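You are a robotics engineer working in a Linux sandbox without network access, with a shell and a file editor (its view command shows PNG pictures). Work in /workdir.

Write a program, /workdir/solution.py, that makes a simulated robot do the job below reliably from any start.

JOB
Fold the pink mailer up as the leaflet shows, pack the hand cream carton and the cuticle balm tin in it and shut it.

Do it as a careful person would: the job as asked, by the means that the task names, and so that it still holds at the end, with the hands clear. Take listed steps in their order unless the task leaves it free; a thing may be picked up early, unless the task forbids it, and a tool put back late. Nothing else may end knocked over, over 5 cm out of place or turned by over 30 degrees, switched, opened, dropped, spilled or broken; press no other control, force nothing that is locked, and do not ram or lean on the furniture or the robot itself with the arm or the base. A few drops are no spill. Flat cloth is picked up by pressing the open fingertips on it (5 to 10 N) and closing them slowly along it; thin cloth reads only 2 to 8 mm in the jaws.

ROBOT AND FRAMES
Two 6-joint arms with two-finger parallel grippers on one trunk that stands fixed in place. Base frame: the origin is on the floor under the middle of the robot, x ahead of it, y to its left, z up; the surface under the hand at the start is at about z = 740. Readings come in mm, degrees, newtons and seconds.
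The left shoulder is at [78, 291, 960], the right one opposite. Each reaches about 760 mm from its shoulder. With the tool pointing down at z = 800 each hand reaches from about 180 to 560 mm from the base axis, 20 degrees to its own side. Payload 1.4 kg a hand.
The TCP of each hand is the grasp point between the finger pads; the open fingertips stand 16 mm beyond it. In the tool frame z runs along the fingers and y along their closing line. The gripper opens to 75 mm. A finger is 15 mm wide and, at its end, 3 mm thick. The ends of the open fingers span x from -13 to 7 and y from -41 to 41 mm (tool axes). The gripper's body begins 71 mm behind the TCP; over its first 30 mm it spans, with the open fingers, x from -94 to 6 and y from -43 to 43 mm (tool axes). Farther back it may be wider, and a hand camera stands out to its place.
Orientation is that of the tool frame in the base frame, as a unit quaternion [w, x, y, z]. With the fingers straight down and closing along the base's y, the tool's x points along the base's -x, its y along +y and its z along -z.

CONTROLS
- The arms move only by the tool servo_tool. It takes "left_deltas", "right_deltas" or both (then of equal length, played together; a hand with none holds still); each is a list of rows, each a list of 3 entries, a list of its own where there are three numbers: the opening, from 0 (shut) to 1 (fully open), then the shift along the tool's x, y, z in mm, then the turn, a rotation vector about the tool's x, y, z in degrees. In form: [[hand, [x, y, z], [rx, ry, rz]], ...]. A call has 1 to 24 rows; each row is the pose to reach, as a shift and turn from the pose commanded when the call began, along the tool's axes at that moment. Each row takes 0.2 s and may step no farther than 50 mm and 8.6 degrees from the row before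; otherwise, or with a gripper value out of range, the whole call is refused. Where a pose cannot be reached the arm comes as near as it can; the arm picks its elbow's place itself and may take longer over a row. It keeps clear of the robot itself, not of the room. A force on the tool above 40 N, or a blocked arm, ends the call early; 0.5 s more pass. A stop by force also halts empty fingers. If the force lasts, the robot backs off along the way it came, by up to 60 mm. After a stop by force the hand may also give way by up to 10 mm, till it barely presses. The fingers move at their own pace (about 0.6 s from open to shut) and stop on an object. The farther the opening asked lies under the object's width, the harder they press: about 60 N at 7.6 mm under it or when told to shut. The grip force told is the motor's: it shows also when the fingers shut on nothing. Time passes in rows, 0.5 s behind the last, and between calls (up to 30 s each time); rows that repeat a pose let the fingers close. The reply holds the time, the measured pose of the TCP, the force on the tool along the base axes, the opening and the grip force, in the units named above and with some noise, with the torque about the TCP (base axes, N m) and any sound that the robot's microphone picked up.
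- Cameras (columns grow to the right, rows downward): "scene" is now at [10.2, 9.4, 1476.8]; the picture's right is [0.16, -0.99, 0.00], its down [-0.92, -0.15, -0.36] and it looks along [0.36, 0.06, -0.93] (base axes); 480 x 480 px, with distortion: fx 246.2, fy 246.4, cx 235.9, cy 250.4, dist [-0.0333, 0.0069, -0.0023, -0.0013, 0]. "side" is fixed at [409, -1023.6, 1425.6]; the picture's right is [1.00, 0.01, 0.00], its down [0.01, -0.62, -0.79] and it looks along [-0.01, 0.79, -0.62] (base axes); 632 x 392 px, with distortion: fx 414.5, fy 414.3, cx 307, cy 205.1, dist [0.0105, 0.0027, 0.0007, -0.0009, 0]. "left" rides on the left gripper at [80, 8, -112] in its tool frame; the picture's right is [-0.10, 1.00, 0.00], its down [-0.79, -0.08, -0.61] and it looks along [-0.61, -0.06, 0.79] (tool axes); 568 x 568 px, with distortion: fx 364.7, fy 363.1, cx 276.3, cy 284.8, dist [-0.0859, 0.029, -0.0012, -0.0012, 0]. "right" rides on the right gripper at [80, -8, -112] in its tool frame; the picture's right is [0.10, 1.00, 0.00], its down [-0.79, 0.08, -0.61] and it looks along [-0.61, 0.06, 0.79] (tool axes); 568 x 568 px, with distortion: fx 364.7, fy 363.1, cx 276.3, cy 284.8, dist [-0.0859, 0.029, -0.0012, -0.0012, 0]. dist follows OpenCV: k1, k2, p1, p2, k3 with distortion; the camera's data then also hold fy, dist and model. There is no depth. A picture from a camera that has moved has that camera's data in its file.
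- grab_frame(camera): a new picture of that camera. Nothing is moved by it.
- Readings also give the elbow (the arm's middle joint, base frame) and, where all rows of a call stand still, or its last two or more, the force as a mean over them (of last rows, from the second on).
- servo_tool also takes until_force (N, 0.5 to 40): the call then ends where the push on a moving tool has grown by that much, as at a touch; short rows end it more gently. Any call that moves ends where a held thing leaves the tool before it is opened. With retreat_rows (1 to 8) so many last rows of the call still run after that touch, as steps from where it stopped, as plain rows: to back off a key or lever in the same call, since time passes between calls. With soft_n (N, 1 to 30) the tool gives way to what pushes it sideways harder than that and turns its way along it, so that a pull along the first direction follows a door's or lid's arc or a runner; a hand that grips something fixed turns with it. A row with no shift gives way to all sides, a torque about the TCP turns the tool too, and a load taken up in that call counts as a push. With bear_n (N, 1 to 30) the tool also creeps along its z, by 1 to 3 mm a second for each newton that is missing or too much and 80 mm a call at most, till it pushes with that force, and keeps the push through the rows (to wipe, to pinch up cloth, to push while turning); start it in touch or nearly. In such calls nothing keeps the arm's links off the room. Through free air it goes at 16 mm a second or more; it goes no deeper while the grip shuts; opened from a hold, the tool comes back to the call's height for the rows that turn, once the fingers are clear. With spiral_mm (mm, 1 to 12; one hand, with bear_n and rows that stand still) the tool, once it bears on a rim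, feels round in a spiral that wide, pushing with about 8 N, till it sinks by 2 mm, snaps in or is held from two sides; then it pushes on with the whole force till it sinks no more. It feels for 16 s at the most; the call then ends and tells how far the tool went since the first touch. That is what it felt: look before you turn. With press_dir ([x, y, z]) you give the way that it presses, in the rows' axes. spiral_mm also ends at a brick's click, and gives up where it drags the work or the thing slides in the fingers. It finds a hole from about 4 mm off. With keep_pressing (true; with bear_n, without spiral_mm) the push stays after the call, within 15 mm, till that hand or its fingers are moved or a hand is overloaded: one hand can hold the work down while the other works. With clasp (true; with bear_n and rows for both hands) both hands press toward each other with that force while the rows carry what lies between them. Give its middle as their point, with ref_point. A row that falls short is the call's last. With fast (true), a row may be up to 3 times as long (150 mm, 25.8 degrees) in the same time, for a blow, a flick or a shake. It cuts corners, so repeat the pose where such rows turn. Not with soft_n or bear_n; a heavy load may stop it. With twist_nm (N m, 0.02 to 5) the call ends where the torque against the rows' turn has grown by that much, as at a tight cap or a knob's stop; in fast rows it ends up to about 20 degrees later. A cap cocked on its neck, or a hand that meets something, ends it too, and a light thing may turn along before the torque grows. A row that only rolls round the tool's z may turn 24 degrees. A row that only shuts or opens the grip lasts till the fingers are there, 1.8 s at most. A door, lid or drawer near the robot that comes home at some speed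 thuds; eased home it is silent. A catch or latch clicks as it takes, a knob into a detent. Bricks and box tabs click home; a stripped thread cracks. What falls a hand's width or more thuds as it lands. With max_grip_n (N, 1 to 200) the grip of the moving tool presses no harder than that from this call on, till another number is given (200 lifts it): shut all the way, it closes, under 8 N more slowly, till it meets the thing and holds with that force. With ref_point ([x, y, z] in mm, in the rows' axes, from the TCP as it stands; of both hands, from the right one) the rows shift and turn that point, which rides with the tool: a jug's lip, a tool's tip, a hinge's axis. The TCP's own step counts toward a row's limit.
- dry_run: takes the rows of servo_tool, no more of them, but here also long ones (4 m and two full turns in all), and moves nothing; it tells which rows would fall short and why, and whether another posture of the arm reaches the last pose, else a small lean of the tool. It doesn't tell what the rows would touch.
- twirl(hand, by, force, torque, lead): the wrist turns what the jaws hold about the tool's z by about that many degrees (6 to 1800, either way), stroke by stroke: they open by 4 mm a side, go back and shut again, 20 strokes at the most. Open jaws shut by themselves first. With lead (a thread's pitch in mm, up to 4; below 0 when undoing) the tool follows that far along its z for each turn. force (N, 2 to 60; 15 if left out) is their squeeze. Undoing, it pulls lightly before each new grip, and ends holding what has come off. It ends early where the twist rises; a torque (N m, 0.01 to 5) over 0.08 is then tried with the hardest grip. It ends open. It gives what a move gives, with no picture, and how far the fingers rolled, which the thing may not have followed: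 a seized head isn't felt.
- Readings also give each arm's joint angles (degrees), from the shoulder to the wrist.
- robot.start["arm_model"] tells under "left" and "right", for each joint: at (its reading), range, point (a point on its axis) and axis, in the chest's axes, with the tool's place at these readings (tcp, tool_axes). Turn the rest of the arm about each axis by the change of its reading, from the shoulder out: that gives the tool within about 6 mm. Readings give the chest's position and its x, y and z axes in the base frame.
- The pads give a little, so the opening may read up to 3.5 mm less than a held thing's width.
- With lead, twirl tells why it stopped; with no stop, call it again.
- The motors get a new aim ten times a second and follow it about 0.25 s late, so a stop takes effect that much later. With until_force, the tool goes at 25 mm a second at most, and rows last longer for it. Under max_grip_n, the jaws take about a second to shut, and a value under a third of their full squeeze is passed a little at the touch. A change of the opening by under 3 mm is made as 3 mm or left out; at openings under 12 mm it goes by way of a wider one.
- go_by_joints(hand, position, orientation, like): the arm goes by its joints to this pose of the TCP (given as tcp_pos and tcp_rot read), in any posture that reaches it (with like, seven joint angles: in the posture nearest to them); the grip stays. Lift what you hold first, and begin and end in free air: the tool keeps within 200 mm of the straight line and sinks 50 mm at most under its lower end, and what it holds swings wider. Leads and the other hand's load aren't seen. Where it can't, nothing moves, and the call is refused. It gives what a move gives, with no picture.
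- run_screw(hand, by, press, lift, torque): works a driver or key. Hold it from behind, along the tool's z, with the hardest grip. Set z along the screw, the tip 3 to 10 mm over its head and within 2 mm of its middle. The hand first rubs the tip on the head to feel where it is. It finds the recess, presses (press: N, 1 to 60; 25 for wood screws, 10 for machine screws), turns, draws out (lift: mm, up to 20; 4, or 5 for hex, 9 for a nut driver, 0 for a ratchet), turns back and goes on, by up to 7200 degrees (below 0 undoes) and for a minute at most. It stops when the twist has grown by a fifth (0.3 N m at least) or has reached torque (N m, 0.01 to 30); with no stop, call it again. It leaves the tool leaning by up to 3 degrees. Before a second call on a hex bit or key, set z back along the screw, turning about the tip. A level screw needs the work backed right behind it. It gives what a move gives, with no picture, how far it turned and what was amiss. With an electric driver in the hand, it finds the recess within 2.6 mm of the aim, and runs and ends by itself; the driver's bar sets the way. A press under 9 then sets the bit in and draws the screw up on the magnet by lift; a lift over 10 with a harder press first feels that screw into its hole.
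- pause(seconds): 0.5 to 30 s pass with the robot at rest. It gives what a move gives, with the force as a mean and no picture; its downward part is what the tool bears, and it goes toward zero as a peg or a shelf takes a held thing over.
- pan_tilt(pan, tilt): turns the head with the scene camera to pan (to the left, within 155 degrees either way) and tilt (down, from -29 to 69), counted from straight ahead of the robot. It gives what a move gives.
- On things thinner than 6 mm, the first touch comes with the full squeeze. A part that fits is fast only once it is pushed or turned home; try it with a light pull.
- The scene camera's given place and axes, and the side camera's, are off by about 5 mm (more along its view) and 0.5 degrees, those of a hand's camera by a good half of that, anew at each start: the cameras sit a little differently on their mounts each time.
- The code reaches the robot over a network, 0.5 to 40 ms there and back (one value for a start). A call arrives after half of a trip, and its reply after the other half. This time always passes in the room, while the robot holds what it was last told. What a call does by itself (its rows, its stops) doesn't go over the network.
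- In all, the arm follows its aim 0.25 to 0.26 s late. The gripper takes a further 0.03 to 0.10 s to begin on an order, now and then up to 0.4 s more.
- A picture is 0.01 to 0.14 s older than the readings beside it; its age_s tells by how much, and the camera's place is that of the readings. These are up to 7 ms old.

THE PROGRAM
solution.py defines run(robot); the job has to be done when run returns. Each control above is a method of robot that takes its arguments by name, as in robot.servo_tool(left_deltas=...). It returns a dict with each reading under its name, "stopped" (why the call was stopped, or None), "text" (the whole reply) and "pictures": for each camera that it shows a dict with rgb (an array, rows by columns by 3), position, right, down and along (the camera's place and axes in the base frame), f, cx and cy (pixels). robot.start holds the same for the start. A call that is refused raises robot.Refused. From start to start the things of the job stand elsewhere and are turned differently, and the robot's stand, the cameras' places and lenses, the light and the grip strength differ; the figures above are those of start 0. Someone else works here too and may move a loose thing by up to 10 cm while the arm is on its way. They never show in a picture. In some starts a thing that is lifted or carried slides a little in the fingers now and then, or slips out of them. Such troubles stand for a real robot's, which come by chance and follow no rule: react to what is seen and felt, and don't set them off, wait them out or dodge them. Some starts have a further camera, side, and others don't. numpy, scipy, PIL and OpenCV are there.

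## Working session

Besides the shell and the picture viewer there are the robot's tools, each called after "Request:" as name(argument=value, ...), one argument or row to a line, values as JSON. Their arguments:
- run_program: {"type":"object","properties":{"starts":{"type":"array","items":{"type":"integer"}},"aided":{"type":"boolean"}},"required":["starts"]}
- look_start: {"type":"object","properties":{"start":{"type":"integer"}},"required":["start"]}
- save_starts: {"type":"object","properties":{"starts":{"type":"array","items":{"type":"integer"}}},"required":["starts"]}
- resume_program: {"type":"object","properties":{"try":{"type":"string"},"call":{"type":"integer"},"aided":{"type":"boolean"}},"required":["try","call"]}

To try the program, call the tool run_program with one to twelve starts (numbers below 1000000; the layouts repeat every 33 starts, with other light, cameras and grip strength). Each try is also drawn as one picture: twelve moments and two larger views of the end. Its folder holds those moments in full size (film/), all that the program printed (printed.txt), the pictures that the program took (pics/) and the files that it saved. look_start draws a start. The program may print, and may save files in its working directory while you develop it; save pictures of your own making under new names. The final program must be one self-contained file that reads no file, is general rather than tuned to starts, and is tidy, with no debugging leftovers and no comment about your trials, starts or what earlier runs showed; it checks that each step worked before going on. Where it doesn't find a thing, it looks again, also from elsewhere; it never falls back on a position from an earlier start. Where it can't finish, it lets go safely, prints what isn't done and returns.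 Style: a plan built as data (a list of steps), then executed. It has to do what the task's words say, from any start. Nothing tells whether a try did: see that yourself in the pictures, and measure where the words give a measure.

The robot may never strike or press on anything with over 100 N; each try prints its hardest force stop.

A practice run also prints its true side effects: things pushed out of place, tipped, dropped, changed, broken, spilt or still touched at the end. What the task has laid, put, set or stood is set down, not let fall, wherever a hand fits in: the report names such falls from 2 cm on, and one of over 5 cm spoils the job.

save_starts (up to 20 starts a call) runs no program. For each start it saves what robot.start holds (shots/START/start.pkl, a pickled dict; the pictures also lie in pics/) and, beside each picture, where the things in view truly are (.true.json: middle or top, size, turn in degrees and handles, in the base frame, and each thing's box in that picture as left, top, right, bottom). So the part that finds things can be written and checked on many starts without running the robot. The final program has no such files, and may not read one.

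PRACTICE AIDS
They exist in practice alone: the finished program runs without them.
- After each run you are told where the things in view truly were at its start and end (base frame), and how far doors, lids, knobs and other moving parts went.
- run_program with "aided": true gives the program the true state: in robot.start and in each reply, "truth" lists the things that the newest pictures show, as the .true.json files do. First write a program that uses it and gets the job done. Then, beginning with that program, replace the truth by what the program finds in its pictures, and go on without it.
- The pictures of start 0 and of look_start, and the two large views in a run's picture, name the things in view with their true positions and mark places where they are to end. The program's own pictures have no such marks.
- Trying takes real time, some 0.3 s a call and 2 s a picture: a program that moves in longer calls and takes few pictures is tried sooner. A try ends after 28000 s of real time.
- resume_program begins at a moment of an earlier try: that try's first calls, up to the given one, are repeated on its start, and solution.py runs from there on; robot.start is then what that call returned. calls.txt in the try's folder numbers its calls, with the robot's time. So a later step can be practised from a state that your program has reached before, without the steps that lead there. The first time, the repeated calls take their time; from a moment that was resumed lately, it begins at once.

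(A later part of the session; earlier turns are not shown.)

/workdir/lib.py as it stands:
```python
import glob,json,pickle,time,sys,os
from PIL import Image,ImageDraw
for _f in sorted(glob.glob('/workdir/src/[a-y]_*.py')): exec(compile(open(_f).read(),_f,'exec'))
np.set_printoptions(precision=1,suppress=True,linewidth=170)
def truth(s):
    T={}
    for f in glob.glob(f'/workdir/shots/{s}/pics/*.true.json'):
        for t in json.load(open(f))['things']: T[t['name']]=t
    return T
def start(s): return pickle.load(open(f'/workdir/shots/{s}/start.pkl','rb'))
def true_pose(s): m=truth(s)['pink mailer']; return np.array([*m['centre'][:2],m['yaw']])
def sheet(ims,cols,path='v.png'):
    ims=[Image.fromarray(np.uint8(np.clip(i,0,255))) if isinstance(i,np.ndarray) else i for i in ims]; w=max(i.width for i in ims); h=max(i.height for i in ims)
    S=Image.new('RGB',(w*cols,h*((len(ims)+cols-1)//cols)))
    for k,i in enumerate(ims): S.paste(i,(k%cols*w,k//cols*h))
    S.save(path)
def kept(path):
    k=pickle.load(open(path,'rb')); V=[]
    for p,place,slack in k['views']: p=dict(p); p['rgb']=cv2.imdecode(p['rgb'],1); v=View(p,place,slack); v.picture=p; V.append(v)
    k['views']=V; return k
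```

```bash
cd /workdir; cat src/h_blank.py src/i_tray.py
```

```text
# ================================================================================================== the flat blank

DRAG_SPOTS = mirrored([(116, -88), (116, 88), (125, 0), (190, 0), (106, 183)]) + [(0, 255)]


def press(point, tool, force):
    """Waypoints that set the shut fingertips gently on a point and bear down on it."""
    return [Way(point + 27 * UP, tool, 0), Way(point + 6 * UP, rows=2), Way(point, rows=2), Way(push=-force * UP)]


def let_up(bot, hand, by):
    tip, tool = bot.aim[hand]
    return [Way(push=NO_PUSH), Way(tip - tool[:, 2] * by)]


def rise(bot, hand, by):
    """Waypoints that stop pushing where the fingertips have got to, and lift them."""
    tip = np.r_[bot.tip(hand)[0][:2], bot.aim[hand][0][2]]
    return [Way(tip, push=NO_PUSH), Way(tip + by * UP)]


def across(tool, towards):
    """The fingers' closing line, in the sense that points along `towards`."""
    return tool[:, 1] * np.sign(tool[:, 1] @ towards)


class Crease(Frame):
    """Axes under a crease: along it towards the robot, out into its flap, and up."""

    def __init__(self, box, at, out):
        out = box.vector(*out, 0)
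        along = np.cross(out, UP)
        super().__init__(box.point(*at, 0), np.c_[-np.sign(along[0]) * along, out, UP])

    def leaning(self, lean, back):
        """The tool, leaning out over the flap and back towards the robot."""
        return tool_axes(-self.vector(sin(back), sin(lean) * cos(back), cos(lean) * cos(back)), self.axes[:, 0])

    def ray(self, angle):
        return self.vector(0, cos(angle), sin(angle))

    def under(self, angle, radius, push=0, tool=None):
        """The fingertips against the flap's outer face when it stands at that angle."""
        inward = self.ray(angle + 90)
        return Way(self.point(0, 0, CARD / 2) + radius * self.ray(angle) - 4 * inward, tool, 0, push * inward)


def sideways_pose(job):
    """The blank before the robot with its front wall towards the lead hand, as the long walls are folded."""
    k = SIDE[job.lead]
    return np.array([job.depth, -k * 65, job.state[2] + wrap(90 - 90 * k - job.state[2])])


def off_pose(job, goal):
    error = goal - job.state[:3]
    return max(abs(error[0]) / 22, abs(error[1]) / 35, abs(error[2]) / 7)


def drag_path(now, goal, turning):
    """Frames of the blank as its middle goes straight to its goal, and a little beyond as the fingertips slip."""
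    first, last = frame_at(now).point(*MIDDLE), frame_at(goal).point(*MIDDLE)
    turns = [turn(UP, now[2] + (goal[2] - now[2]) * t * turning) for t in np.linspace(0, 1.15, 21)]
    return [Frame(middle - axes @ MIDDLE, axes) for middle, axes in zip(np.linspace(first, first + 1.15 * (last - first), 21), turns)]


def plan_drag(job, goal):
    """The spots for the two fingertips that take the blank farthest along its path, and that part of the path."""
    arms, outline = job.bot.arm, np.c_[RIM[::4, :2], np.zeros(len(RIM[::4]))]
    for turning in (1, .5, 0):
        path = drag_path(job.state[:3], goal, turning)
        gaps = [job.bench.gap(frame.origin + outline @ frame.axes.T).min() for frame in path]
        if min(gaps) >= min(gaps[0] - 3, 15) or length(path[0].point(*MIDDLE) - path[-1].point(*MIDDLE)) < 25:
            break
    tracks = {spot: np.array([frame.point(*spot, CARD) for frame in path]) for spot in DRAG_SPOTS}
    usable, wrists, plans = {}, {}, []
    for (spot, track), hand in product(tracks.items(), HANDS):
        tools = np.array([arms[hand].radial(p) for p in track])
        usable[spot, hand] = (job.bench.room(track) > 15) & [230 < arms[hand].reach(p) < 570 and p[0] > 235
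                                                             and clear_of_plate(p, tool, 8) for p, tool in zip(track, tools)]
        wrists[spot, hand] = track + tools @ WRIST
    for left, right in product(DRAG_SPOTS, repeat=2):
        fine = (usable[left, 'left'] & usable[right, 'right'] & (tracks[left][:, 1] - tracks[right][:, 1] > 120)
                & (np.linalg.norm(wrists[left, 'left'] - wrists[right, 'right'], axis=1) > 175))
        count = int(np.cumprod(fine).sum())
        if count > 2 and length(np.subtract(left, right)) > 200:
            strain = max(abs(arms[hand].reach(p) - 350) for hand, spot in zip(HANDS, (left, right))
                         for p in tracks[spot][:count])
            plans.append((count - strain / 150, left, right, count))
    if not plans:
        raise Trouble('the hands cannot take the blank along')
    _, left, right, count = max(plans)
    return {'left': tracks[left][:count], 'right': tracks[right][:count]}, path[count - 1]


def drag_blank(job, force=7):
    """Slide and turn the blank under two fingertips."""
    bot = job.bot
    tracks, end = plan_drag(job, sideways_pose(job))
    bot.move({hand: [bot.via(hand, track[0] + 70 * UP, bot.arm[hand].radial(track[0]))] for hand, track in tracks.items()})
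    job.refine(min(HANDS, key=lambda hand: bot.arm[hand].reach(tracks[hand][0])))
    paths = {hand: press(track[0], bot.arm[hand].radial(track[0]), force) for hand, track in tracks.items()}
    for hand, track in tracks.items():
        track = track[np.linspace(0, len(track) - 1, 2 + len(track) // 3).round().astype(int)]
        pushes = [force * (.6 * step / (length(step) + 2) - UP) for step in np.diff(track, axis=0)]
        paths[hand] += [Way(push=pushes[0])] + [Way(p, bot.arm[hand].radial(p), push=push)
                                                for p, push in zip(track[1:], pushes)]
    bot.move(paths, step=15)
    moved = np.r_[end.origin[:2] - job.state[:2], wrap(bearing(end.axes[:, 0]) - job.state[2])]
    job.state[:3] += moved / 1.15
    bot.move({hand: rise(bot, hand, 50) for hand in HANDS})


def lift_flap(job, hand, name, at, span, back=0, roll=41):
    """Raise a flat flap: one finger stands behind its crease, the other grips its edge, and the hand rolls."""
    bot, out = job.bot, PANELS[name].outward
    crease = Crease(job.box, at, out)
    tool = crease.leaning(2, back)
    bot.move({hand: [bot.via(hand, crease.point(0, 30, 120), tool, 75), Way(crease.point(0, 30, 50), tool)]})
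    job.refine(hand)
    crease = Crease(job.box, at, out)

    def way(behind, z, angle, gap, width, push=None, rows=1):
        tool = crease.leaning(-angle, max(back, (angle - 8) * .3))
        return Way(crease.point(0, -behind, z) + across(tool, crease.ray(0)) * gap / 2, tool, width, push, rows)

    def rolled(angle, width, push=None, rows=1):
        return way(7, 3, angle, span + 7 * cos(angle), width, push, rows)

    wide = min(75, span + 12.5)
    bot.move({hand: [way(9, 7, -2, wide, wide)]})
    bot.settle(hand)
    bot.move({hand: [way(9, 2, -2, wide, wide), Way(push=-14 * UP)]})
    job.expect({name: 18})
    bot.move({hand: [way(8, 2, -2, span + 8, 0, rows=3), way(7, 2, -2, span + 7, 0, -20 * UP, 2)]
              + [rolled(angle, 0) for angle in (10, .6 * roll, roll)]}, step=18, grip=18)
    bot.move({hand: [rolled(roll, 75, rows=3), Way(push=NO_PUSH), way(-3, 50, roll / 2, span + 7, 75),
                     Way(crease.point(0, 50, 120), crease.leaning(2, max(back, 8)))]})


def lift_front(job):
    lift_flap(job, job.lead, 'front', (-35 * SIDE[job.lead], -WALL), 62.5)


def lift_tuck(job):
    lift_flap(job, OTHER[job.lead], 'tuck', (-20 * SIDE[job.lead], TUCK), 56)


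def raise_walls(job, over=144):
    """Fold the front and the back wall well past upright and hold them there, as the card springs back."""
    bot, lead, other = job.bot, job.lead, OTHER[job.lead]
    front = Crease(job.box, (0, -WALL), (0, -1))
    spot, tool = front.point(-5, -88, CARD), front.leaning(-30, 12)
    bot.move({lead: [bot.via(lead, front.point(0, 95, 100), front.leaning(35, 5))],
              other: [bot.via(other, front.point(0, -130, 100), tool)]})
    job.refine(other)
    front = Crease(job.box, (0, -WALL), (0, -1))
    bot.move({lead: [Way(front.point(0, 95, 50), front.leaning(50, 5), 0), Way(front.point(0, 75, 5))],
              other: press(spot, tool, 12)})
    job.expect({'front': 83})
    bot.move({lead: [Way(front.point(0, 56, 5))]
              + [front.under(a, 48 - max(0, a - 90) / 9, 3 + a / 60, front.leaning(50 + a / 8, 5))
                 for a in np.linspace(20, over, 7)] + [Way(push=-10 * UP)]}, step=20)
    back = Crease(job.box, (0, WALL), (0, 1))
    if job.angle('back') < 35:
        swing_lid_up(job, other, back)
    else:
        bot.move({other: let_up(bot, other, 20)})
    bot.move({other: [Way(back.point(0, 130, 40), back.leaning(58, 3))]}, step=25)
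    job.expect({'back': 80})
    bot.move({other: [Way(back.point(0, 60, 20))]
              + [back.under(a, 46, 2 + a / 30, back.leaning(58 - max(0, a - 60) / 6, 5))
                 for a in np.linspace(45, over, 6)] + [back.under(over, 46, 10)]}, step=20)
    bot.wait(9)
    bot.move({hand: [crease.under(a, 46) for a in np.linspace(130, 62, 4)] + [Way(crease.point(0, 110, 70))]
              for hand, crease in ((lead, front), (other, back))}, step=20)


def swing_lid_up(job, hand, back):
    """Raise the lid by its tuck flap, so far that a finger will get behind the back wall."""
    def tip(t):
        return back.origin + 63 * back.ray(t) + LID * back.ray(1.65 * t) + 42 * back.ray(1.8 * t + 17)

    bot = job.bot
    bot.move({hand: let_up(bot, hand, 60) + [Way(back.point(0, 258, 70), back.leaning(30, 3)),
                                             Way(back.point(0, 258, 45), back.leaning(52, 3)), Way(back.point(0, 240, 6))]})
    job.expect({'back': 50})
    bot.move({hand: [Way(back.point(0, 220, 6))] + [Way(tip(t)) for t in np.linspace(4, 76, 8)]}, step=20)
    bot.wait(6)
    bot.move({hand: [Way(tip(55) + back.vector(0, 20, 20)), Way(tip(40) + back.vector(0, 40, 10)),
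                     Way(back.point(0, 200, 120))]}, step=25)


# ======================================================================================================== the tray

# How the tool leans out to the side, and swings towards the front, as an ear or a wing goes round: angle, lean, swing.
EAR_LEAN = {'front': [(0, 40, 55), (50, 45, 40), (100, 55, 20), (160, 55, 15)],
            'back': [(0, 58, 0), (50, 55, 10), (100, 45, 35), (160, 35, 60)]}
WING_LEAN = [(0, 50, 14), (50, 50, 18), (100, 48, 32), (160, 46, 48)]


def facing_pose(job):
    """The box before the robot with its front wall towards it."""
    return np.array([job.depth + 10, 0, job.state[2] + wrap(270 - job.state[2])])


def plan_carry(job, goal):
    """The hand, and its poses on the front wall, that take the box farthest towards the goal."""
    now, wall, plans = job.state[:3], job.angle('front'), []
    for hand, k, u in product(HANDS, (1, -1), (-45, 45)):
        arm, q, ways = job.bot.arm[hand], None, []
        for t in np.linspace(0, 1, 13):
            box = frame_at(now + (goal - now) * t)
            tip, tool = box.point(u, -WALL - 44 * cos(wall), 2 + 44 * sin(wall)), box.tool([0, cos(wall), -sin(wall)], [k, 0, 0])
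            q = arm.solve(tip, tool, q)
            if q is None or abs(q[5]) > 110 or q[3] > 84 or arm.outward(tip) @ box.vector(0, 1, 0) < -.2:
                break
            ways.append(Way(tip, tool))
        plans.append((len(ways) - (abs(q[5]) / 200 if len(ways) == 13 else 0), hand, ways))
    _, hand, ways = max(plans, key=lambda plan: plan[0])
    if len(ways) < 2:
        raise Trouble('no hand can take the front wall along')
    return hand, ways


def carry_box(job):
    """Slide and turn the box by its front wall."""
    bot, goal = job.bot, facing_pose(job)
    hand, ways = plan_carry(job, goal)
    job.park([OTHER[hand]])
    tip, tool = ways[0][:2]
    bot.move({hand: [bot.via(hand, tip - 100 * tool[:, 2] - job.box.vector(0, 40, 0), tool, 45),
                     bot.via(hand, tip - 60 * tool[:, 2], tool), Way(tip - 30 * tool[:, 2], tool), ways[0],
                     Way(width=0, rows=4)]}, grip=25)
    job.state[:3] += (goal - job.state[:3]) * (len(ways) - 1) / 12
    bot.move({hand: ways[1:]}, step=15)
    tip, tool = ways[-1][:2]
    bot.move({hand: [Way(width=45, rows=2), Way(tip - 45 * tool[:, 2]),
                     bot.via(hand, tip - 100 * tool[:, 2] - job.box.vector(0, 40, 0), tool)]})


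def lift_side(job, hand):
    lift_flap(job, hand, f'{hand} inner', (SIDE[hand] * RIDGE, -5), 60, back=24)


def slanting(box, k, lean, swing):
    """The tool leaning out to side k, swung towards the front."""
    return box.tool([-k * sin(lean) * cos(swing), sin(lean) * sin(swing), -cos(lean)], [-k * sin(swing), -cos(swing), 0])


def hold_floor(job, hand):
    """Pin the box down by its floor."""
    bot, k, tool = job.bot, SIDE[hand], job.box.tool([-.24 * SIDE[hand], .3, -1], [0, -1, 0])
    bot.move({hand: [bot.via(hand, job.box.point(k * 53, -55, 110), tool)]})
    job.refine(hand)
    bot.move({hand: [Way(job.box.point(k * 45, -46, 85), tool, 0, rows=3), Way(job.box.point(k * 38, -36, 60))]
              + press(job.box.point(k * 28, -22, CARD), tool, 12)})


def let_go(job, hand):
    job.bot.move({hand: let_up(job.bot, hand, 60) + [Way(job.box.point(SIDE[hand] * 70, -75, 130))]})


class Swing:
    """An ear or a wing as it turns about a point of its crease."""

    def __init__(self, job, hand, name, at, leans):
        panel = panel_frames(job.state)[PANELS[name].parent]
        self.arm, self.box, self.k, self.leans = job.bot.arm[hand], job.box, SIDE[hand], np.transpose(leans)
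        self.hinge, self.out, self.inside = panel.point(*at, CARD / 2), panel.vector(self.k, 0, 0), panel.vector(0, 0, 1)

    def ray(self, angle):
        return self.out * cos(angle) + self.inside * sin(angle)

    def behind(self, angle, radius, push=0, up=0):
        """The shut fingertips behind the flap when it stands at that angle."""
        tip = self.hinge + radius * self.ray(angle) - 5 * self.ray(angle + 90) + up * UP
        lean, swing = (np.interp(angle, self.leans[0], column) for column in self.leans[1:])
        return Way(tip, self.arm.eased(tip, slanting(self.box, self.k, lean, swing)), 0, push * self.ray(angle + 90))

    def round(self, radius, over):
        return [self.behind(angle, radius, 1.25 + angle / 85) for angle in (25, 50, 75, 100, 120, 140, over)]

    def back(self, radius):
        return [self.behind(angle, radius) for angle in (135, 110, 85)] + [self.behind(55, radius + 12)]


def fold_ears(job, hand):
    """Fold one side's ears in, well past square, and hold them there."""
    bot, k = job.bot, SIDE[hand]
    hold_floor(job, OTHER[hand])
    for wall, v in (('front', -WALL - 17), ('back', WALL + 17)):
        name = f'{hand} {wall} ear'
        if job.angle(name) < EAR_IN:
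            ear = Swing(job, hand, name, (k * 90, v), EAR_LEAN[wall])
            bot.move({hand: [ear.behind(-10, 90, up=90)._replace(free=True), ear.behind(-15, 80), ear.behind(-15, 42)]})
            job.expect({name: 92, wall: 76})
            bot.move({hand: [ear.behind(0, 38, 1)] + ear.round(38, 156)}, step=20)
            bot.wait(8)
            bot.move({hand: ear.back(38) + [ear.behind(35, 70, up=60)]}, step=20)
    bot.move({hand: [job.lookout(hand)]})
    let_go(job, OTHER[hand])


def nudge_walls(job, hand):
    """Push the front and the back wall upright again, as folding the ears has leaned them out."""
    bot, k = job.bot, SIDE[hand]
    hold_floor(job, OTHER[hand])
    box = job.box
    job.expect({'front': 84, 'back': 82})
    bot.move({hand: [bot.via(hand, box.point(k * 150, -110, 110), box.tool([-k * .55, .36, -1], [0, -1, 0]), 0),
                     Way(box.point(k * 65, -115, 60)), Way(box.point(k * 65, -100, 48)),
                     Way(box.point(k * 65, -72, 50), push=box.vector(0, 2, 0), rows=4), Way(rows=2),
                     Way(box.point(k * 65, -95, 50), push=NO_PUSH), Way(box.point(k * 170, -100, 110)),
                     Way(box.point(k * 190, 30, 70), slanting(box, k, 66, 6)),
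                     Way(box.point(k * 170, 105, 50)), Way(box.point(k * 75, 105, 38)),
                     Way(box.point(k * 75, 64, 38), push=box.vector(0, -2, 0), rows=5), Way(rows=2),
                     Way(box.point(k * 75, 85, 38), push=NO_PUSH), Way(box.point(k * 170, 85, 50)),
                     Way(box.point(k * 220, 0, 90)), job.lookout(hand)]}, step=25)
    let_go(job, OTHER[hand])


def roll_side(job, hand):
    """Raise a side wall, roll its inner wall over the ears and work its tabs into their slots."""
    bot, k = job.bot, SIDE[hand]
    hold_floor(job, OTHER[hand])
    side = Crease(job.box, (k * SIDE_WALL, 25), (k, 0))

    def way(outer, inner, lean, width, push, back):
        """The inner fingertip on the inner wall, with the two walls at these angles to the table."""
        tool, inward = side.leaning(lean, back), side.ray(inner + 90)
        tip = side.point(0, 0, CARD / 2) + 63 * side.ray(outer) + 48 * side.ray(inner) - 4 * inward
        return Way(tip + across(tool, side.ray(0)) * width / 2, tool, width, push * inward)

    bot.move({hand: [bot.via(hand, side.point(20, 160, 70), side.leaning(50, 10), 0),
                     Way(side.point(0, 145, 10), side.leaning(50, 10), rows=3)]})
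    bot.settle(hand)
    job.expect({f'{hand} outer': 90, f'{hand} top': 84, f'{hand} inner': 96})
    bot.move({hand: [Way(side.point(0, 116, 10)), way(5, 30, 50, 0, 1, 10), way(25, 50, 45, 0, 2, 15),
                     way(45, 70, 35, 30, 2, 22), way(65, 90, 30, 62, 2, 30), way(88, 115, 25, 62, 2, 35),
                     way(92, 135, 20, 62, 3, 38), way(92, 155, 14, 62, 3, 42), way(92, 172, 8, 62, 3, 45)]}, step=20)
    bot.move({hand: [way(92, a, (225 - a) / 7, 5 - 53 * cos(a), 3, 45) for a in (190, 208, 225)]}, step=15)
    seat_tabs(bot, hand, side)
    bot.move({hand: [Way(push=NO_PUSH), Way(width=50, rows=3), Way(side.point(40, 0, 100)), job.lookout(hand)]})
    let_go(job, OTHER[hand])


def seat_tabs(bot, hand, side):
    """Bear on the double wall's ridge with the palm, and squeeze it by turns till the tabs click home."""
    tool, clicks = side.leaning(0, 50), bot.clicks

    def palm(force):
        return np.r_[-force * UP, np.cross(tool @ [.006, 0, -.087], -force * UP)]

    bot.move({hand: [Way(side.point(-17, -7, 30), tool, 26, NO_PUSH, 4), Way(width=18, rows=3)]}, grip=20)
    bot.settle(hand)
    bot.move({hand: [Way(side.point(-17, -6, 19), rows=3), Way(side.point(-17, -5, 16), push=palm(22)), Way(rows=2)]})
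    for stroke in 5 * ([Way(width=0, push=palm(22)), Way(rows=6)], [Way(width=13), Way(push=palm(26)), Way(rows=5)]):
        bot.move({hand: stroke}, grip=25)
        if bot.clicks > clicks:
            break
```

```bash
cd /workdir; cat src/j_pack.py src/k_lid.py; cat fake.py fk.py
```

```text
# ========================================================================================================= packing

def tilted(direction, tilt):
    """The tool with its jaws across that direction and its tip leading along it."""
    return tool_axes(heading(direction) * sin(tilt) - UP * cos(tilt), -heading(direction))


def can_stand(arm, point, tool):
    """Whether the hand can come down on that point, and go up from it."""
    return all(q is not None and q[3] < 85 and abs(q[5]) < 112
               for q in (arm.solve(point + z * UP, tool) for z in (7, 45)))


def hand_for(pose):
    return 'left' if pose[1] > 0 else 'right'


def grasps(job, thing, tilts):
    """The directions and tilts at which the nearer hand can take the thing."""
    pose = job.things[thing.name]
    arm, point = job.bot.arm[hand_for(pose)], frame_at(pose).origin
    outward = bearing(arm.outward(point))
    directions = (pose[2], pose[2] + 180) if thing is CARTON else outward + np.array([0, -45, 45, -90, 90])
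    return ((direction, tilt) for tilt in tilts for direction in sorted(directions, key=lambda d: abs(wrap(d - outward)))
            if can_stand(arm, point, tilted(direction, tilt)))


def from_work(job, points):
    """How far points lie from the way of the blank's middle, or from the box."""
    first = job.box.point(*MIDDLE) if job.angle('back') < 30 else job.box.origin
    way = np.linspace(first[:2], [job.depth, 0], 12)
    return np.linalg.norm(np.asarray(points)[..., None, :2] - way, axis=-1).min(-1)


def packed(job, thing):
    """Whether the thing lies in the box, clear of where the wings and the tuck flap go."""
    if thing.name not in job.things:
        return False
    frame = frame_at(job.things[thing.name])
    u, v, _ = np.transpose([job.box.local(frame.point(*corner, 0)) for corner in thing.outline])
    return job.angle('left top') > 60 and np.abs(u).max() < 78 and v.min() > -50 and v.max() < 58


def ready(job, thing):
    """Whether the thing lies out of the way, where it can be taken as the box needs it."""
    return thing.name in job.things and (packed(job, thing) or (
        from_work(job, job.things[thing.name]) > 325 and any(grasps(job, thing, [PACK_TILT]))))


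def sight_thing(job, hand, thing, tool):
    """Hover over the thing and take its pose from the hand's camera."""
    pose = job.things.pop(thing.name)
    point = frame_at(pose).origin
    job.bot.move({hand: [job.bot.via(hand, point + 130 * UP, tool, 75), Way(point + 45 * UP, tool)]})
    pose, score = search_thing(job.view(hand), job.bench, thing, pose, 120)
    if score < .4:
        raise Trouble(f'the {thing.name} is not where it was seen')
    job.things[thing.name] = pose
    if length(pose[:2] - point[:2]) > 20:
        raise Trouble(f'the {thing.name} has been moved')
    return pose


def pick(job, thing, direction, tilt):
    """Take the thing by its sides; gives the hand and the fingertips' height over the thing's underside."""
    bot, hand = job.bot, hand_for(job.things[thing.name])
    pose = sight_thing(job, hand, thing, tilted(direction, tilt))
    if thing is CARTON:
        direction += wrap(2 * (pose[2] - direction)) / 2
    point, tool = frame_at(pose).origin, tilted(direction, tilt)
    for z in (28, 7):
        bot.move({hand: [Way(point + z * UP, tool, min(75, thing.width + 26), rows=2)]})
        bot.settle(hand)
    bot.move({hand: [Way(width=0, rows=6)]}, grip=25)
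    if not 15 < bot.opening(hand) < thing.width + 4:
        raise Trouble(f'the grip missed the {thing.name}')
    del job.things[thing.name]
    bot.carrying = True
    return hand, bot.tip(hand)[0][2] - TABLE


def set_down(job, hand, thing, point, direction, spare):
    """Lower the thing till it stands, with the fingertips at that point, and let it go."""
    bot = job.bot
    bot.move({hand: [Way(point + 12 * UP)]}, step=20)
    bot.settle(hand)
    bot.move({hand: [Way(point, push=-2 * UP, rows=3), Way()]})
    bot.carrying = False
    bot.move({hand: [Way(width=thing.width + spare, push=NO_PUSH, rows=3), Way(point + 32 * UP)]}, step=25)
    job.things[thing.name] = np.r_[point[:2], direction]


def waiting_place(job, thing, tilt):
    """A bare spot out of the way, and a direction, in which the thing can be set down and taken again."""
    hand = hand_for(job.things[thing.name])
    arm, points = job.bot.arm[hand], map_points()[::5, ::5].reshape(-1, 3)
    others = [pose[:2] for name, pose in job.things.items() if name != thing.name] + [np.zeros(2)]
    points = points[(job.bench.room(points) > 65) & (job.bench.gap(points) > 130) & (from_work(job, points) > 360)
                    & (np.linalg.norm(points[:, None, :2] - others, axis=2).min(1) > 140)]
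    for point in sorted(points, key=lambda p: length(p[:2] - [390, -SIDE[hand] * 400]))[:30]:
        for direction in bearing(arm.outward(point)) + np.array([0, -45, 45, -90, 90]):
            if all(can_stand(arm, point, tilted(direction, t)) for t in (tilt, PACK_TILT)):
                return point, direction
    raise Trouble(f'there is no place for the {thing.name}')


def pull_nearer(job, thing):
    """Draw a thing that cannot be gripped where it lies towards the arm, under a fingertip on its near end."""
    bot, hand = job.bot, hand_for(job.things[thing.name])
    arm, point = bot.arm[hand], frame_at(job.things[thing.name]).origin
    tool = arm.eased(point + 45 * UP, arm.radial(point))
    frame = frame_at(sight_thing(job, hand, thing, tool))
    point = min((frame.point(x * (thing is CARTON), 0, thing.height) for x in (-25, 25)), key=arm.reach)
    step = 130 * unit(np.array([400, -SIDE[hand] * 430, point[2]]) - point)
    bot.move({hand: press(point, tool, 5) + [Way(push=2.5 * unit(step) - 5 * UP), Way(point + step)]}, step=12)
    bot.move({hand: rise(bot, hand, 25) + [bot.via(hand, point + step + 100 * UP, tool)]})


def put_aside(job, thing):
    """Move the thing out of the mailer's way, to where it can be taken later."""
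    if thing.name not in job.things:
        return seek_things(job)
    grasp = next(grasps(job, thing, (20, 35, 5, 45, -10, -25)), None)
    if grasp is None:
        pull_nearer(job, thing)
        return seek_things(job)
    point, direction = waiting_place(job, thing, grasp[1])
    hand, z = pick(job, thing, *grasp)
    bot, tool = job.bot, tilted(direction, grasp[1])
    bot.move({hand: [Way(bot.aim[hand][0] + 15 * UP), Way(point + (z + 15) * UP, tool, free=True)]}, step=20)
    set_down(job, hand, thing, point + z * UP, direction, 20)
    bot.move({hand: [bot.via(hand, point + 130 * UP, tool)]})


def seek_things(job):
    job.park()
    job.find_things([job.view('scene')])


def pack(job, thing):
    """Take the thing over the wall and set it on the box's floor."""
    bot, box = job.bot, job.box
    hand, z = pick(job, thing, *next(grasps(job, thing, [PACK_TILT])))
    k, (tip, tool), along = SIDE[hand], bot.aim[hand], job.state[2] + 90
    bot.move({hand: [Way(tip + 35 * UP), Way(box.point(k * 175, -60, z + 90), tilted(along, PACK_TILT), free=True),
                     Way(box.point(thing.u, -35, z + 82)), Way(box.point(thing.u, 2, z + 75))]})
    bot.settle(hand)
    set_down(job, hand, thing, box.point(thing.u, 2, z + CARD), along, 8)
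    bot.move({hand: [Way(box.point(thing.u, -45, 115))]}, step=25)
    pose, score = search_thing(job.view(hand), job.bench, thing, job.things.pop(thing.name), 40, CARD)
    if score > .3:
        job.things[thing.name] = pose


# ========================================================================================================= the lid

def hold_thing(job, hand):
    """Pin the box down by the packed thing that lies nearer to the hand."""
    bot, k = job.bot, SIDE[hand]
    thing = max((CARTON, TIN), key=lambda thing: k * job.box.local(frame_at(job.things[thing.name]).origin)[0])
    u, v, _ = job.box.local(frame_at(job.things[thing.name]).origin)
    tool = job.box.tool([-k * .08, .85, -1], [0, -1, 0])
    bot.move({hand: [bot.via(hand, job.box.point(u + k * 20, -80, 120), tool)]})
    job.refine(hand)
    box, z = job.box, CARD + thing.height
    bot.move({hand: [Way(box.point(u, -65, 105), tool, 0, rows=3), Way(box.point(u, v - 17, z + 35))]
              + press(box.point(u, v + 2, z + 5), tool, 20)[1:]})


def fold_wing(job, hand):
    """Break a wing's crease in a pinch, which spares the lid's; then push it well past square and hold it there."""
    bot, name = job.bot, f'{hand} wing'
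    hold_thing(job, OTHER[hand])
    wing = Swing(job, hand, name, (SIDE[hand] * 82, TUCK - LID + 50), WING_LEAN)

    def pinch(angle, radius, width, rows=1):
        tip, out = wing.hinge + radius * wing.ray(angle) + (4 + max(0, radius - 25) * .6) * UP, wing.ray(max(angle, 12))
        return Way(tip, bot.arm[hand].eased(tip, tool_axes(-out - UP, out)), width, rows=rows)

    first = job.angle(name)
    job.expect({name: 95})
    if first < 20:
        bot.move({hand: [pinch(12, 110, 45)._replace(free=True), pinch(5, 70, 45), pinch(0, 22, 45),
                         pinch(5, 22, 0, 4)]}, grip=25)
        bot.move({hand: [pinch(angle, 22, 0) for angle in (25, 45, 62)] + [Way(rows=3)]}, step=20)
        bot.move({hand: [Way(width=50, rows=3), pinch(45, 90, 50)]})
    bot.move({hand: [wing.behind(20, 100)._replace(free=True), wing.behind(-5, 75), wing.behind(0, 46)]})
    bot.move({hand: wing.round(42, 160)}, step=20)
    bot.wait(8)
    bot.move({hand: wing.back(42) + [wing.behind(45, 100), job.lookout(hand)]}, step=20)
    bot.move({OTHER[hand]: let_up(bot, OTHER[hand], 110)})


def hold_ridge(job, hand):
    """Pin the box down by the ridge of a side wall, outside the lid's way."""
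    bot, k, tool = job.bot, SIDE[hand], job.box.tool([-.6 * SIDE[hand], .3, -1], [0, -1, 0])
    bot.move({hand: [bot.via(hand, job.box.point(k * 125, -32, 120), tool)]})
    job.refine(hand)
    bot.move({hand: [Way(job.box.point(k * 100, -14, 88), tool, 0, rows=3)]})
    bot.settle(hand)
    bot.move({hand: press(job.box.point(k * 91, -10, 67), tool, 20)[1:]})


def on_tuck(job, lid, tuck, u, along, off=0):
    """A point `off` outside the tuck flap's middle plane, `along` from its crease; and the flap's inward normal."""
    flap = panel_frames(changed(job.state, {'lid': lid, 'tuck': tuck}))['tuck']
    return flap.point(u, TUCK + along, CARD / 2 - off), flap.vector(0, 0, 1)


def over_lid(job, hand, back, side):
    """The tool with its jaws fore and aft, leaning back towards the robot and out to the hand's side."""
    k = SIDE[hand]
    return job.box.tool([-k * sin(side), cos(side) * sin(back), -cos(side) * cos(back)], [k, 0, 0])


def fold_tuck(job, hand):
    """Bend the tuck flap forwards in a pinch, then push it past square with the outer finger and hold it there."""
    bot, u, lid, first = job.bot, SIDE[hand] * 10, job.angle('lid'), job.angle('tuck')
    hold_ridge(job, OTHER[hand])

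    def pinch(angle, along, width, rows=1):
        tool = over_lid(job, hand, lid + angle, np.interp(lid + angle, [16, 60], [40, 25]))
        return Way(on_tuck(job, lid, angle, u, along)[0], tool, width, rows=rows)

    def bear(lid, angle, back, side, width, moments):
        """The outer fingertip on the flap, with these moments (N mm) about the lid's crease and the flap's."""
        tip, *turned = (on_tuck(job, lid + a, angle + b, u, 36, 2)[0] for a, b in ((0, 0), (1, 0), (0, 1)))
        tool, push = over_lid(job, hand, back, side), np.linalg.lstsq(np.degrees(turned - tip), moments, rcond=1e-3)[0]
        return Way(tip - across(tool, job.box.vector(0, cos(back), sin(back))) * (width / 2 + 1.5), tool, width, push)

    start = pinch(first + 10, 100, 60)
    bot.move({hand: [bot.via(hand, start.tip + job.box.vector(9 * u, -80, -10), start.tool, 60), start,
                     pinch(first + 5, 70, 60), pinch(first, 32, 60), pinch(first, 32, 0, 5)]}, grip=25)
    job.expect({'tuck': 68, 'lid': lid})
    bot.move({hand: [pinch(angle, 32, 0) for angle in np.linspace(first, 80, 5)[1:]] + [Way(rows=10)]}, step=20)
    bot.move({hand: [bear(lid, 84, 78, 25, 12, (100, 150)), bear(lid, 90, 72, 22, 24, (100, 180))]}, step=10)
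    bot.move({hand: [bear(lid + 2, 100, 60, 15, 36, (100, 200)), bear(lid + 5, 113, 50, 15, 36, (120, 240))]}, step=15)
    bot.wait(5)
    tip = bot.aim[hand][0]
    bot.move({hand: [Way(tip + job.box.vector(0, -5, 25), push=NO_PUSH), Way(tip + job.box.vector(0, -30, 50)),
                     Way(tip + job.box.vector(3 * u, -30, 100)), job.lookout(hand)]})
    bot.move({OTHER[hand]: let_up(bot, OTHER[hand], 70)})


def shut_lid(job, hand):
    """Draw the lid down with the back finger while the front finger steers the tuck flap in, and press it home."""
    bot, k, lid, tuck = job.bot, SIDE[hand], job.angle('lid'), job.angle('tuck')
    hold_ridge(job, OTHER[hand])

    def hook(angle, back, moment=0, width=72, off=2, up=0):
        """The back finger on the lid, just behind the tuck flap's crease."""
        apex, inward = on_tuck(job, angle, 0, -k * 20, 0, off)
        slope = max(angle, back)
        tip = apex + job.box.vector(0, 21 * sin(slope) - width / 2 * cos(back), up - 21 * cos(slope) - width / 2 * sin(back))
        return Way(tip, over_lid(job, hand, back, 25), width, inward * moment / (LID - 21))

    def vee(angle, flap, along, lid_moment, flap_moment):
        """The back finger on the lid and the front finger on the tuck flap."""
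        (top, down), (face, inward) = on_tuck(job, angle, 0, -k * 20, -22, 2), on_tuck(job, angle, flap, -k * 20, along, 2)
        u, on_face = job.box.vector(1, 0, 0), flap_moment / along
        on_top = max(0, lid_moment - on_face * (along + LID * cos(flap))) / (LID - 22)
        tool = tool_axes(np.cross(unit(top - face), u) * cos(15) - k * u * sin(15), k * u)
        return Way((top + face) / 2, tool, length(top - face), on_top * down + on_face * inward)

    above = hook(lid, 20, off=14, up=65)
    bot.move({hand: [bot.via(hand, above.tip + job.box.vector(k * 90, -70, 0), above.tool, 72),
                     bot.via(hand, above.tip, above.tool), hook(lid, 14, off=10)]})
    bot.settle(hand)
    job.expect({'lid': 90, 'tuck': 90})
    bot.move({hand: [hook(*row) for row in ((8, 14, 350), (20, 12, 450), (33, 8, 350, 66), (45, 2, 250, 60))
                     if row[0] > lid] + [hook(55, -2, 200, 58)]}, step=15)
    bot.move({hand: [vee(55, tuck + 12, 38, 200, 110), vee(55, 98, 35, 200, 160), vee(56, 112, 33, 200, 190), Way(rows=3),
                     vee(64, 112, 32, 210, 190), vee(73, 110, 31, 230, 190), Way(rows=2), vee(74, 100, 20, 230, 100),
                     hook(74, 16, 230, 36), hook(74, 12, 230, 62), hook(82, 14, 300, 62), hook(91, 16, 800, 62)]}, step=15)
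    bot.wait(8)
    bot.move({hand: [hook(90, 16, 0, 62), hook(90, 16, 0, 62, up=70)]})
    bot.move({OTHER[hand]: let_up(bot, OTHER[hand], 70)})
    bot.wait(5)


# python3 fake.py START [first-step substring] : kinematic run of the whole plan
exec(open('/workdir/lib.py').read()); exec(open('/workdir/fk.py').read())
def fake_run(s,quiet=False,upto=None,edge=None):
    r=Fake(s); job=Job(r); T=truth(s); job.state=np.r_[true_pose(s),np.zeros(16)]
    pic=start(s)['pictures']['scene']; job.bench=b=Bench(View(pic,read_camera(pic),SCENE_SLACK),job.state); job.depth=edge or max(390,b.edge+100); job.lead='left' if 80<job.state[2]%360<260 else 'right'
    P=map_points(); Y=T['pink mailer']['centre'][1]; b.room_map=np.float32(np.clip(np.minimum(P[...,0]-b.edge,620-abs(P[...,1])),0,None))
    b.gap_map[:int(560/4)]=np.maximum(b.gap_map[:int(560/4)],20); b.gap_map[:,int(800/4):]=np.maximum(b.gap_map[:,int(800/4):],20)
    job.things={t.name:np.r_[T[t.name]['centre'][:2],T[t.name]['yaw']] for t in (CARTON,TIN)}; job.park()
    job.interpret=job.refine=job.view=job.find_things=lambda *a:None; globals()['search_thing']=lambda v,b,t,p,*a:(p,1)
    op=job.bot.opening; job.bot.opening=lambda h:30; seen=[job.state.copy()]; r.state=lambda:seen[0] if not quiet else None
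    def pull(job,thing): pull0(job,thing); p=job.things[thing.name]; p[:2]+=110*unit([400,430*np.sign(p[1])]-p[:2]); p[2]+=.5*wrap(-2*p[2])/2
    globals()['pull_nearer']=pull; done=[]
    def att(job,step):
        r.tag=step.name; t=r.t; job.tries[step.name]+=1; done.append(step.name.split()[0]+step.name.split()[2][0]); seen[0]=job.state.copy()
        try: step.action(job,*step.argument); seen[0]=job.state.copy(); r.tag+=' (look)'; job.look()
        except Trouble as e: print(s,'TROUBLE',step.name,e,traceback.extract_tb(e.__traceback__)[1].lineno); job.bot.restart()
        if not quiet: print(f'{step.name} {r.t-t:.0f}s',job.state[:3])
        r.report('#' if quiet else '')
    globals()['attempt']=att
    try:
        for st in PLAN[1:upto]: achieve(job,st)
    except Trouble as e: print(s,e)
    print(s,*done,round(r.t),r.n)
import traceback; pull0=pull_nearer; Arm.give=lambda s,q,p:np.zeros(6)
if __name__=='__main__': fake_run(int(sys.argv[1]),len(sys.argv)>2)
# kinematic stand-in robot + clearance report.  exec after lib.py
def parts(A,q,w):
    p,Q,P,X=A.true_chain(q)[:4]; t=p+Q@[0,0,16]; L={}; fin=[];bar=[]; line=np.linspace
    for s in (1,-1):
        for z in (25,35,45,55,62): fin+=list(line([6,s*(w/2+3+.36*z),-z],[-10-.73*z,s*(w/2+3+.25*z),-z],5))
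        bar+=list(line([6,s*(w/2+25),-67],[-94,s*(w/2+25),-67],10))+list(line([-94,s*(w/2+25),-67],[-94,s*w/2,-67],3))
    rail=[v for z in (-87,-105) for y in (-43,43) for v in line([6,y,z],[-94,y,z],10)]+[v for z in (-87,-105) for x in (6,-94) for v in line([x,-43,z],[x,43,z],9)]
    for n,pts,r in (('finger',fin,0),('bar',bar,2),('rail',rail,0),('cyl',[[-44,0,-z] for z in (130,160,190)],32),('cam',[[80,0,-128]],20),('stalk',line([0,0,-128],[60,0,-128],5),6)): L[n]=(t+np.array(pts,float)@Q.T,r)
    L['housing']=(P[4]-np.outer([10,35],X[4]),32); L['forearm']=(line(P[3],P[2],8),38); return L
class Fake:
    class Refused(Exception): pass
    def __init__(s,k):
        s.start=st=start(k); s.K={h:Arm(st,h) for h in HANDS}; s.r=dict(st); s.r.update(text='t:',stopped=None); s.t=0; s.n=0; s.found={}; s.state=lambda:None; s.tag=''
        s.q={h:np.array(st[h+'_joint angles'])[JOINTS] for h in HANDS}; s.c={h:read_pose(st,h) for h in HANDS}; s.w={h:75 for h in HANDS}; s.low=999
    def out(s):
        s.n+=1
        for h in HANDS:
            p,Q=s.c[h]; j=np.zeros(7); j[JOINTS]=s.q[h]; s.r.update({h+'_tcp_pos':list(p),h+'_tcp_rot':list(np.roll(Rotation.from_matrix(Q).as_quat(),1)),h+'_joint angles':list(j),h+'_gripper_width':s.w[h],'t':s.t})
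        return dict(s.r)
    def note(s,*k,d=0): k=(s.tag,)+k; s.found[k]=min(s.found.get(k,999),d)
    def check(s,moved):
        d=length(np.subtract(*[p+Q@[-44,0,-144] for p,Q in s.c.values()]))
        if d<152: s.note('##','wrists',d=d)
        P={h:parts(s.K[h],s.q[h],s.w[h]) for h in HANDS}
        for a,(p,r) in P['left'].items():
            for b,(p2,r2) in P['right'].items():
                d=np.linalg.norm(p[:,None]-p2,axis=2).min()-r-r2
                if d<10: s.note('##',a+'/'+b,d=d)
        x=s.state()
        for h in moved:
            p,Q=s.c[h]; s.low=min(s.low,(p+Q@TIP)[2]-TABLE)
            if not clear_of_plate(p+Q@TIP,Q): s.note('##',h[0]+' plate')
            for part,(pts,r) in P[h].items():
                if pts[:,2].min()-r<742: s.note(h[0],part+'/table',d=pts[:,2].min()-r-740)
                for name,f in (panel_frames(x).items() if x is not None else []):
                    l=f.local(pts); poly=np.float32(PANELS[name].outline)
                    for a in l[np.abs(l[:,2]-1.5)<r+8]:
                        d=np.hypot(max(0,-cv2.pointPolygonTest(poly,(float(a[0]),float(a[1])),True)),a[2]-1.5)-r-1.5
                        if d<(0 if part=='finger' else 4): s.note(h[0],part+'/'+''.join(w[0] for w in name.split()).upper() if ' ' in name else part+'/'+name,d=d)
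    def servo_tool(s,**k):
        c0=dict(s.c); hs=[h for h in HANDS if h+'_deltas' in k]; n=len(k[hs[0]+'_deltas']); assert n<=24; s.t+=.2*n+.5
        for i in range(n):
            for h in hs:
                g,d,r=k[h+'_deltas'][i]; p,Q=c0[h]; new=(p+Q@d,Q@from_rotvec(np.radians(r)))
                if length(new[0]-s.c[h][0])>50 or angle_between(s.c[h][1],new[1])>8.6: s.note('##','step')
                s.c[h]=new; s.q[h]=s.K[h].inverse(*new,s.q[h])[0]; s.w[h]=g*75
            s.check(hs)
        return s.out()
    def pause(s,seconds): s.t+=seconds; return s.out()
    def __getattr__(s,n): return lambda **k:s.out()
    def report(s,only=''):
        for c in dict.fromkeys(k[:2] for k in s.found):
            if only in c[1]: print('  ~~',*c,*[f'{k[2]} {d:.0f}' for k,d in s.found.items() if k[:2]==c])
        s.found={}
```

```bash
cd /workdir; ls runs | tail -12; d=$(ls -d runs/058* | head -1); ls $d; head -8 $d/calls.txt; tail -3 $d/calls.txt; tail -3 $d/log.txt; cat mont.py; python3 - <<'E'
exec(open('/workdir/lib.py').read())
T=truth(32)
for k,v in T.items(): print(k,{a:b for a,b in v.items() if a not in('name','box')})
E
```

```text
052_start32
053_start32
054_start32
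055_start32
056_start32
057_start32
058_start0
058_start13
058_start27
058_start28
058_start3
058_start7
calls.txt
film
film.png
k0066_scene.pkl
k0068_left.pkl
k0070_left.pkl
k0073_right.pkl
k0075_right.pkl
log.txt
pics
printed.txt
solution.py
1 1.2 s pan_tilt
2 5.7 s servo_tool
3 5.8 s grab_frame
4 11.9 s servo_tool
5 13.4 s servo_tool
6 13.4 s grab_frame
7 15.1 s servo_tool
8 15.1 s grab_frame
74 105.5 s servo_tool
75 105.5 s grab_frame
76 108.1 s servo_tool
67   !! ["left hand out of reach, approached as far as the arm can: row 6 (row 6: the arm would meet the robot's body; short by 23.0 mm and 2.0 degrees)"]
69   !! ["left hand out of reach, approached as far as the arm can: row 1 (row 1: the arm would meet the robot's body; short by 19.0 mm and 5.0 degrees)"]
71   !! ['left hand out of reach, approached as far as the arm can: row 8 (row 8: joint 4 at its end (1 is at the shoulder); short by 42.0 mm and 4.0 degrees)']
import sys,glob
from PIL import Image,ImageDraw
# mont.py dir pattern cols scale x0 y0 x1 y1 [first last]
d,pat,cols,sc=sys.argv[1],sys.argv[2],int(sys.argv[3]),float(sys.argv[4]); box=tuple(map(int,sys.argv[5:9])) if len(sys.argv)>8 and sys.argv[7]!='0' else None
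fs=[f for f in sorted(glob.glob(f'runs/{d}/pics/*{pat}.png')) if '/000_' not in f]
if len(sys.argv)>9: fs=[fs[int(i)] for i in sys.argv[9].split(',')] if ',' in sys.argv[9] else eval('fs['+sys.argv[9]+']')
ims=[Image.open(f).crop(box) if box else Image.open(f) for f in fs]; ims=[i.resize((int(i.width*sc),int(i.height*sc)),Image.LANCZOS) for i in ims]
w=max(i.width for i in ims);h=max(i.height for i in ims); W=Image.new('RGB',(w*cols,h*((len(ims)+cols-1)//cols)))
for k,(i,f) in enumerate(zip(ims,fs)): ImageDraw.Draw(i).text((3,3),f.split('/')[-1][:-4],fill=(0,255,255)); W.paste(i,(k%cols*w,k//cols*h))
W.save('v.png'); print(W.size,len(fs))
pink mailer {'centre': [424.0, -33.0, 741.0], 'size': [186.0, 113.0, 3.0], 'yaw': -81.0, 'tilt': 0, 'foot_top_z': [740.0, 743.0]}
hand cream carton {'centre': [510.0, 248.0, 750.0], 'size': [90.0, 36.0, 20.0], 'yaw': -178.0, 'tilt': 0, 'foot_top_z': [740.0, 760.0]}
pink mailer inside {'top': [427.0, -32.0, 743.0], 'size': [142.0, 86.0], 'yaw': -81.0}
cuticle balm tin {'centre': [546.0, -325.0, 749.0], 'size': [49.0, 49.0, 18.0], 'yaw': -139.0, 'tilt': 0, 'foot_top_z': [740.0, 758.0]}
pink mailer left inner wall {'centre': [393.0, 159.0, 741.0], 'handles': [[390.0, 182.0, 741.0]], 'moves': 'turns', 'axis': [0.99, 0.16, 0.0], 'pivot': [398.0, 129.0, 741.0], 'now': 0.0, 'shut_open': [90.0, 0.0]}
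pink mailer right inner wall {'centre': [454.0, -224.0, 741.0], 'handles': [[457.0, -247.0, 741.0]], 'moves': 'turns', 'axis': [-0.99, -0.16, 0.0], 'pivot': [449.0, -194.0, 741.0], 'now': 0.0, 'shut_open': [90.0, 0.0]}
pink mailer left wall top {'centre': [399.0, 125.0, 741.0], 'moves': 'turns', 'axis': [0.99, 0.16, 0.0], 'pivot': [399.0, 122.0, 741.0], 'now': 0.0, 'shut_open': [90.0, 0.0]}
pink mailer right wall top {'centre': [448.0, -191.0, 741.0], 'moves': 'turns', 'axis': [-0.99, -0.16, 0.0], 'pivot': [448.0, -187.0, 741.0], 'now': 0.0, 'shut_open': [90.0, 0.0]}
pink mailer right front ear {'centre': [356.0, -160.0, 741.0], 'handles': [[363.0, -178.0, 741.0]], 'moves': 'turns', 'axis': [-0.99, -0.16, 0.0], 'pivot': [350.0, -135.0, 741.0], 'now': -0.0, 'shut_open': [90.0, 0.0]}
```

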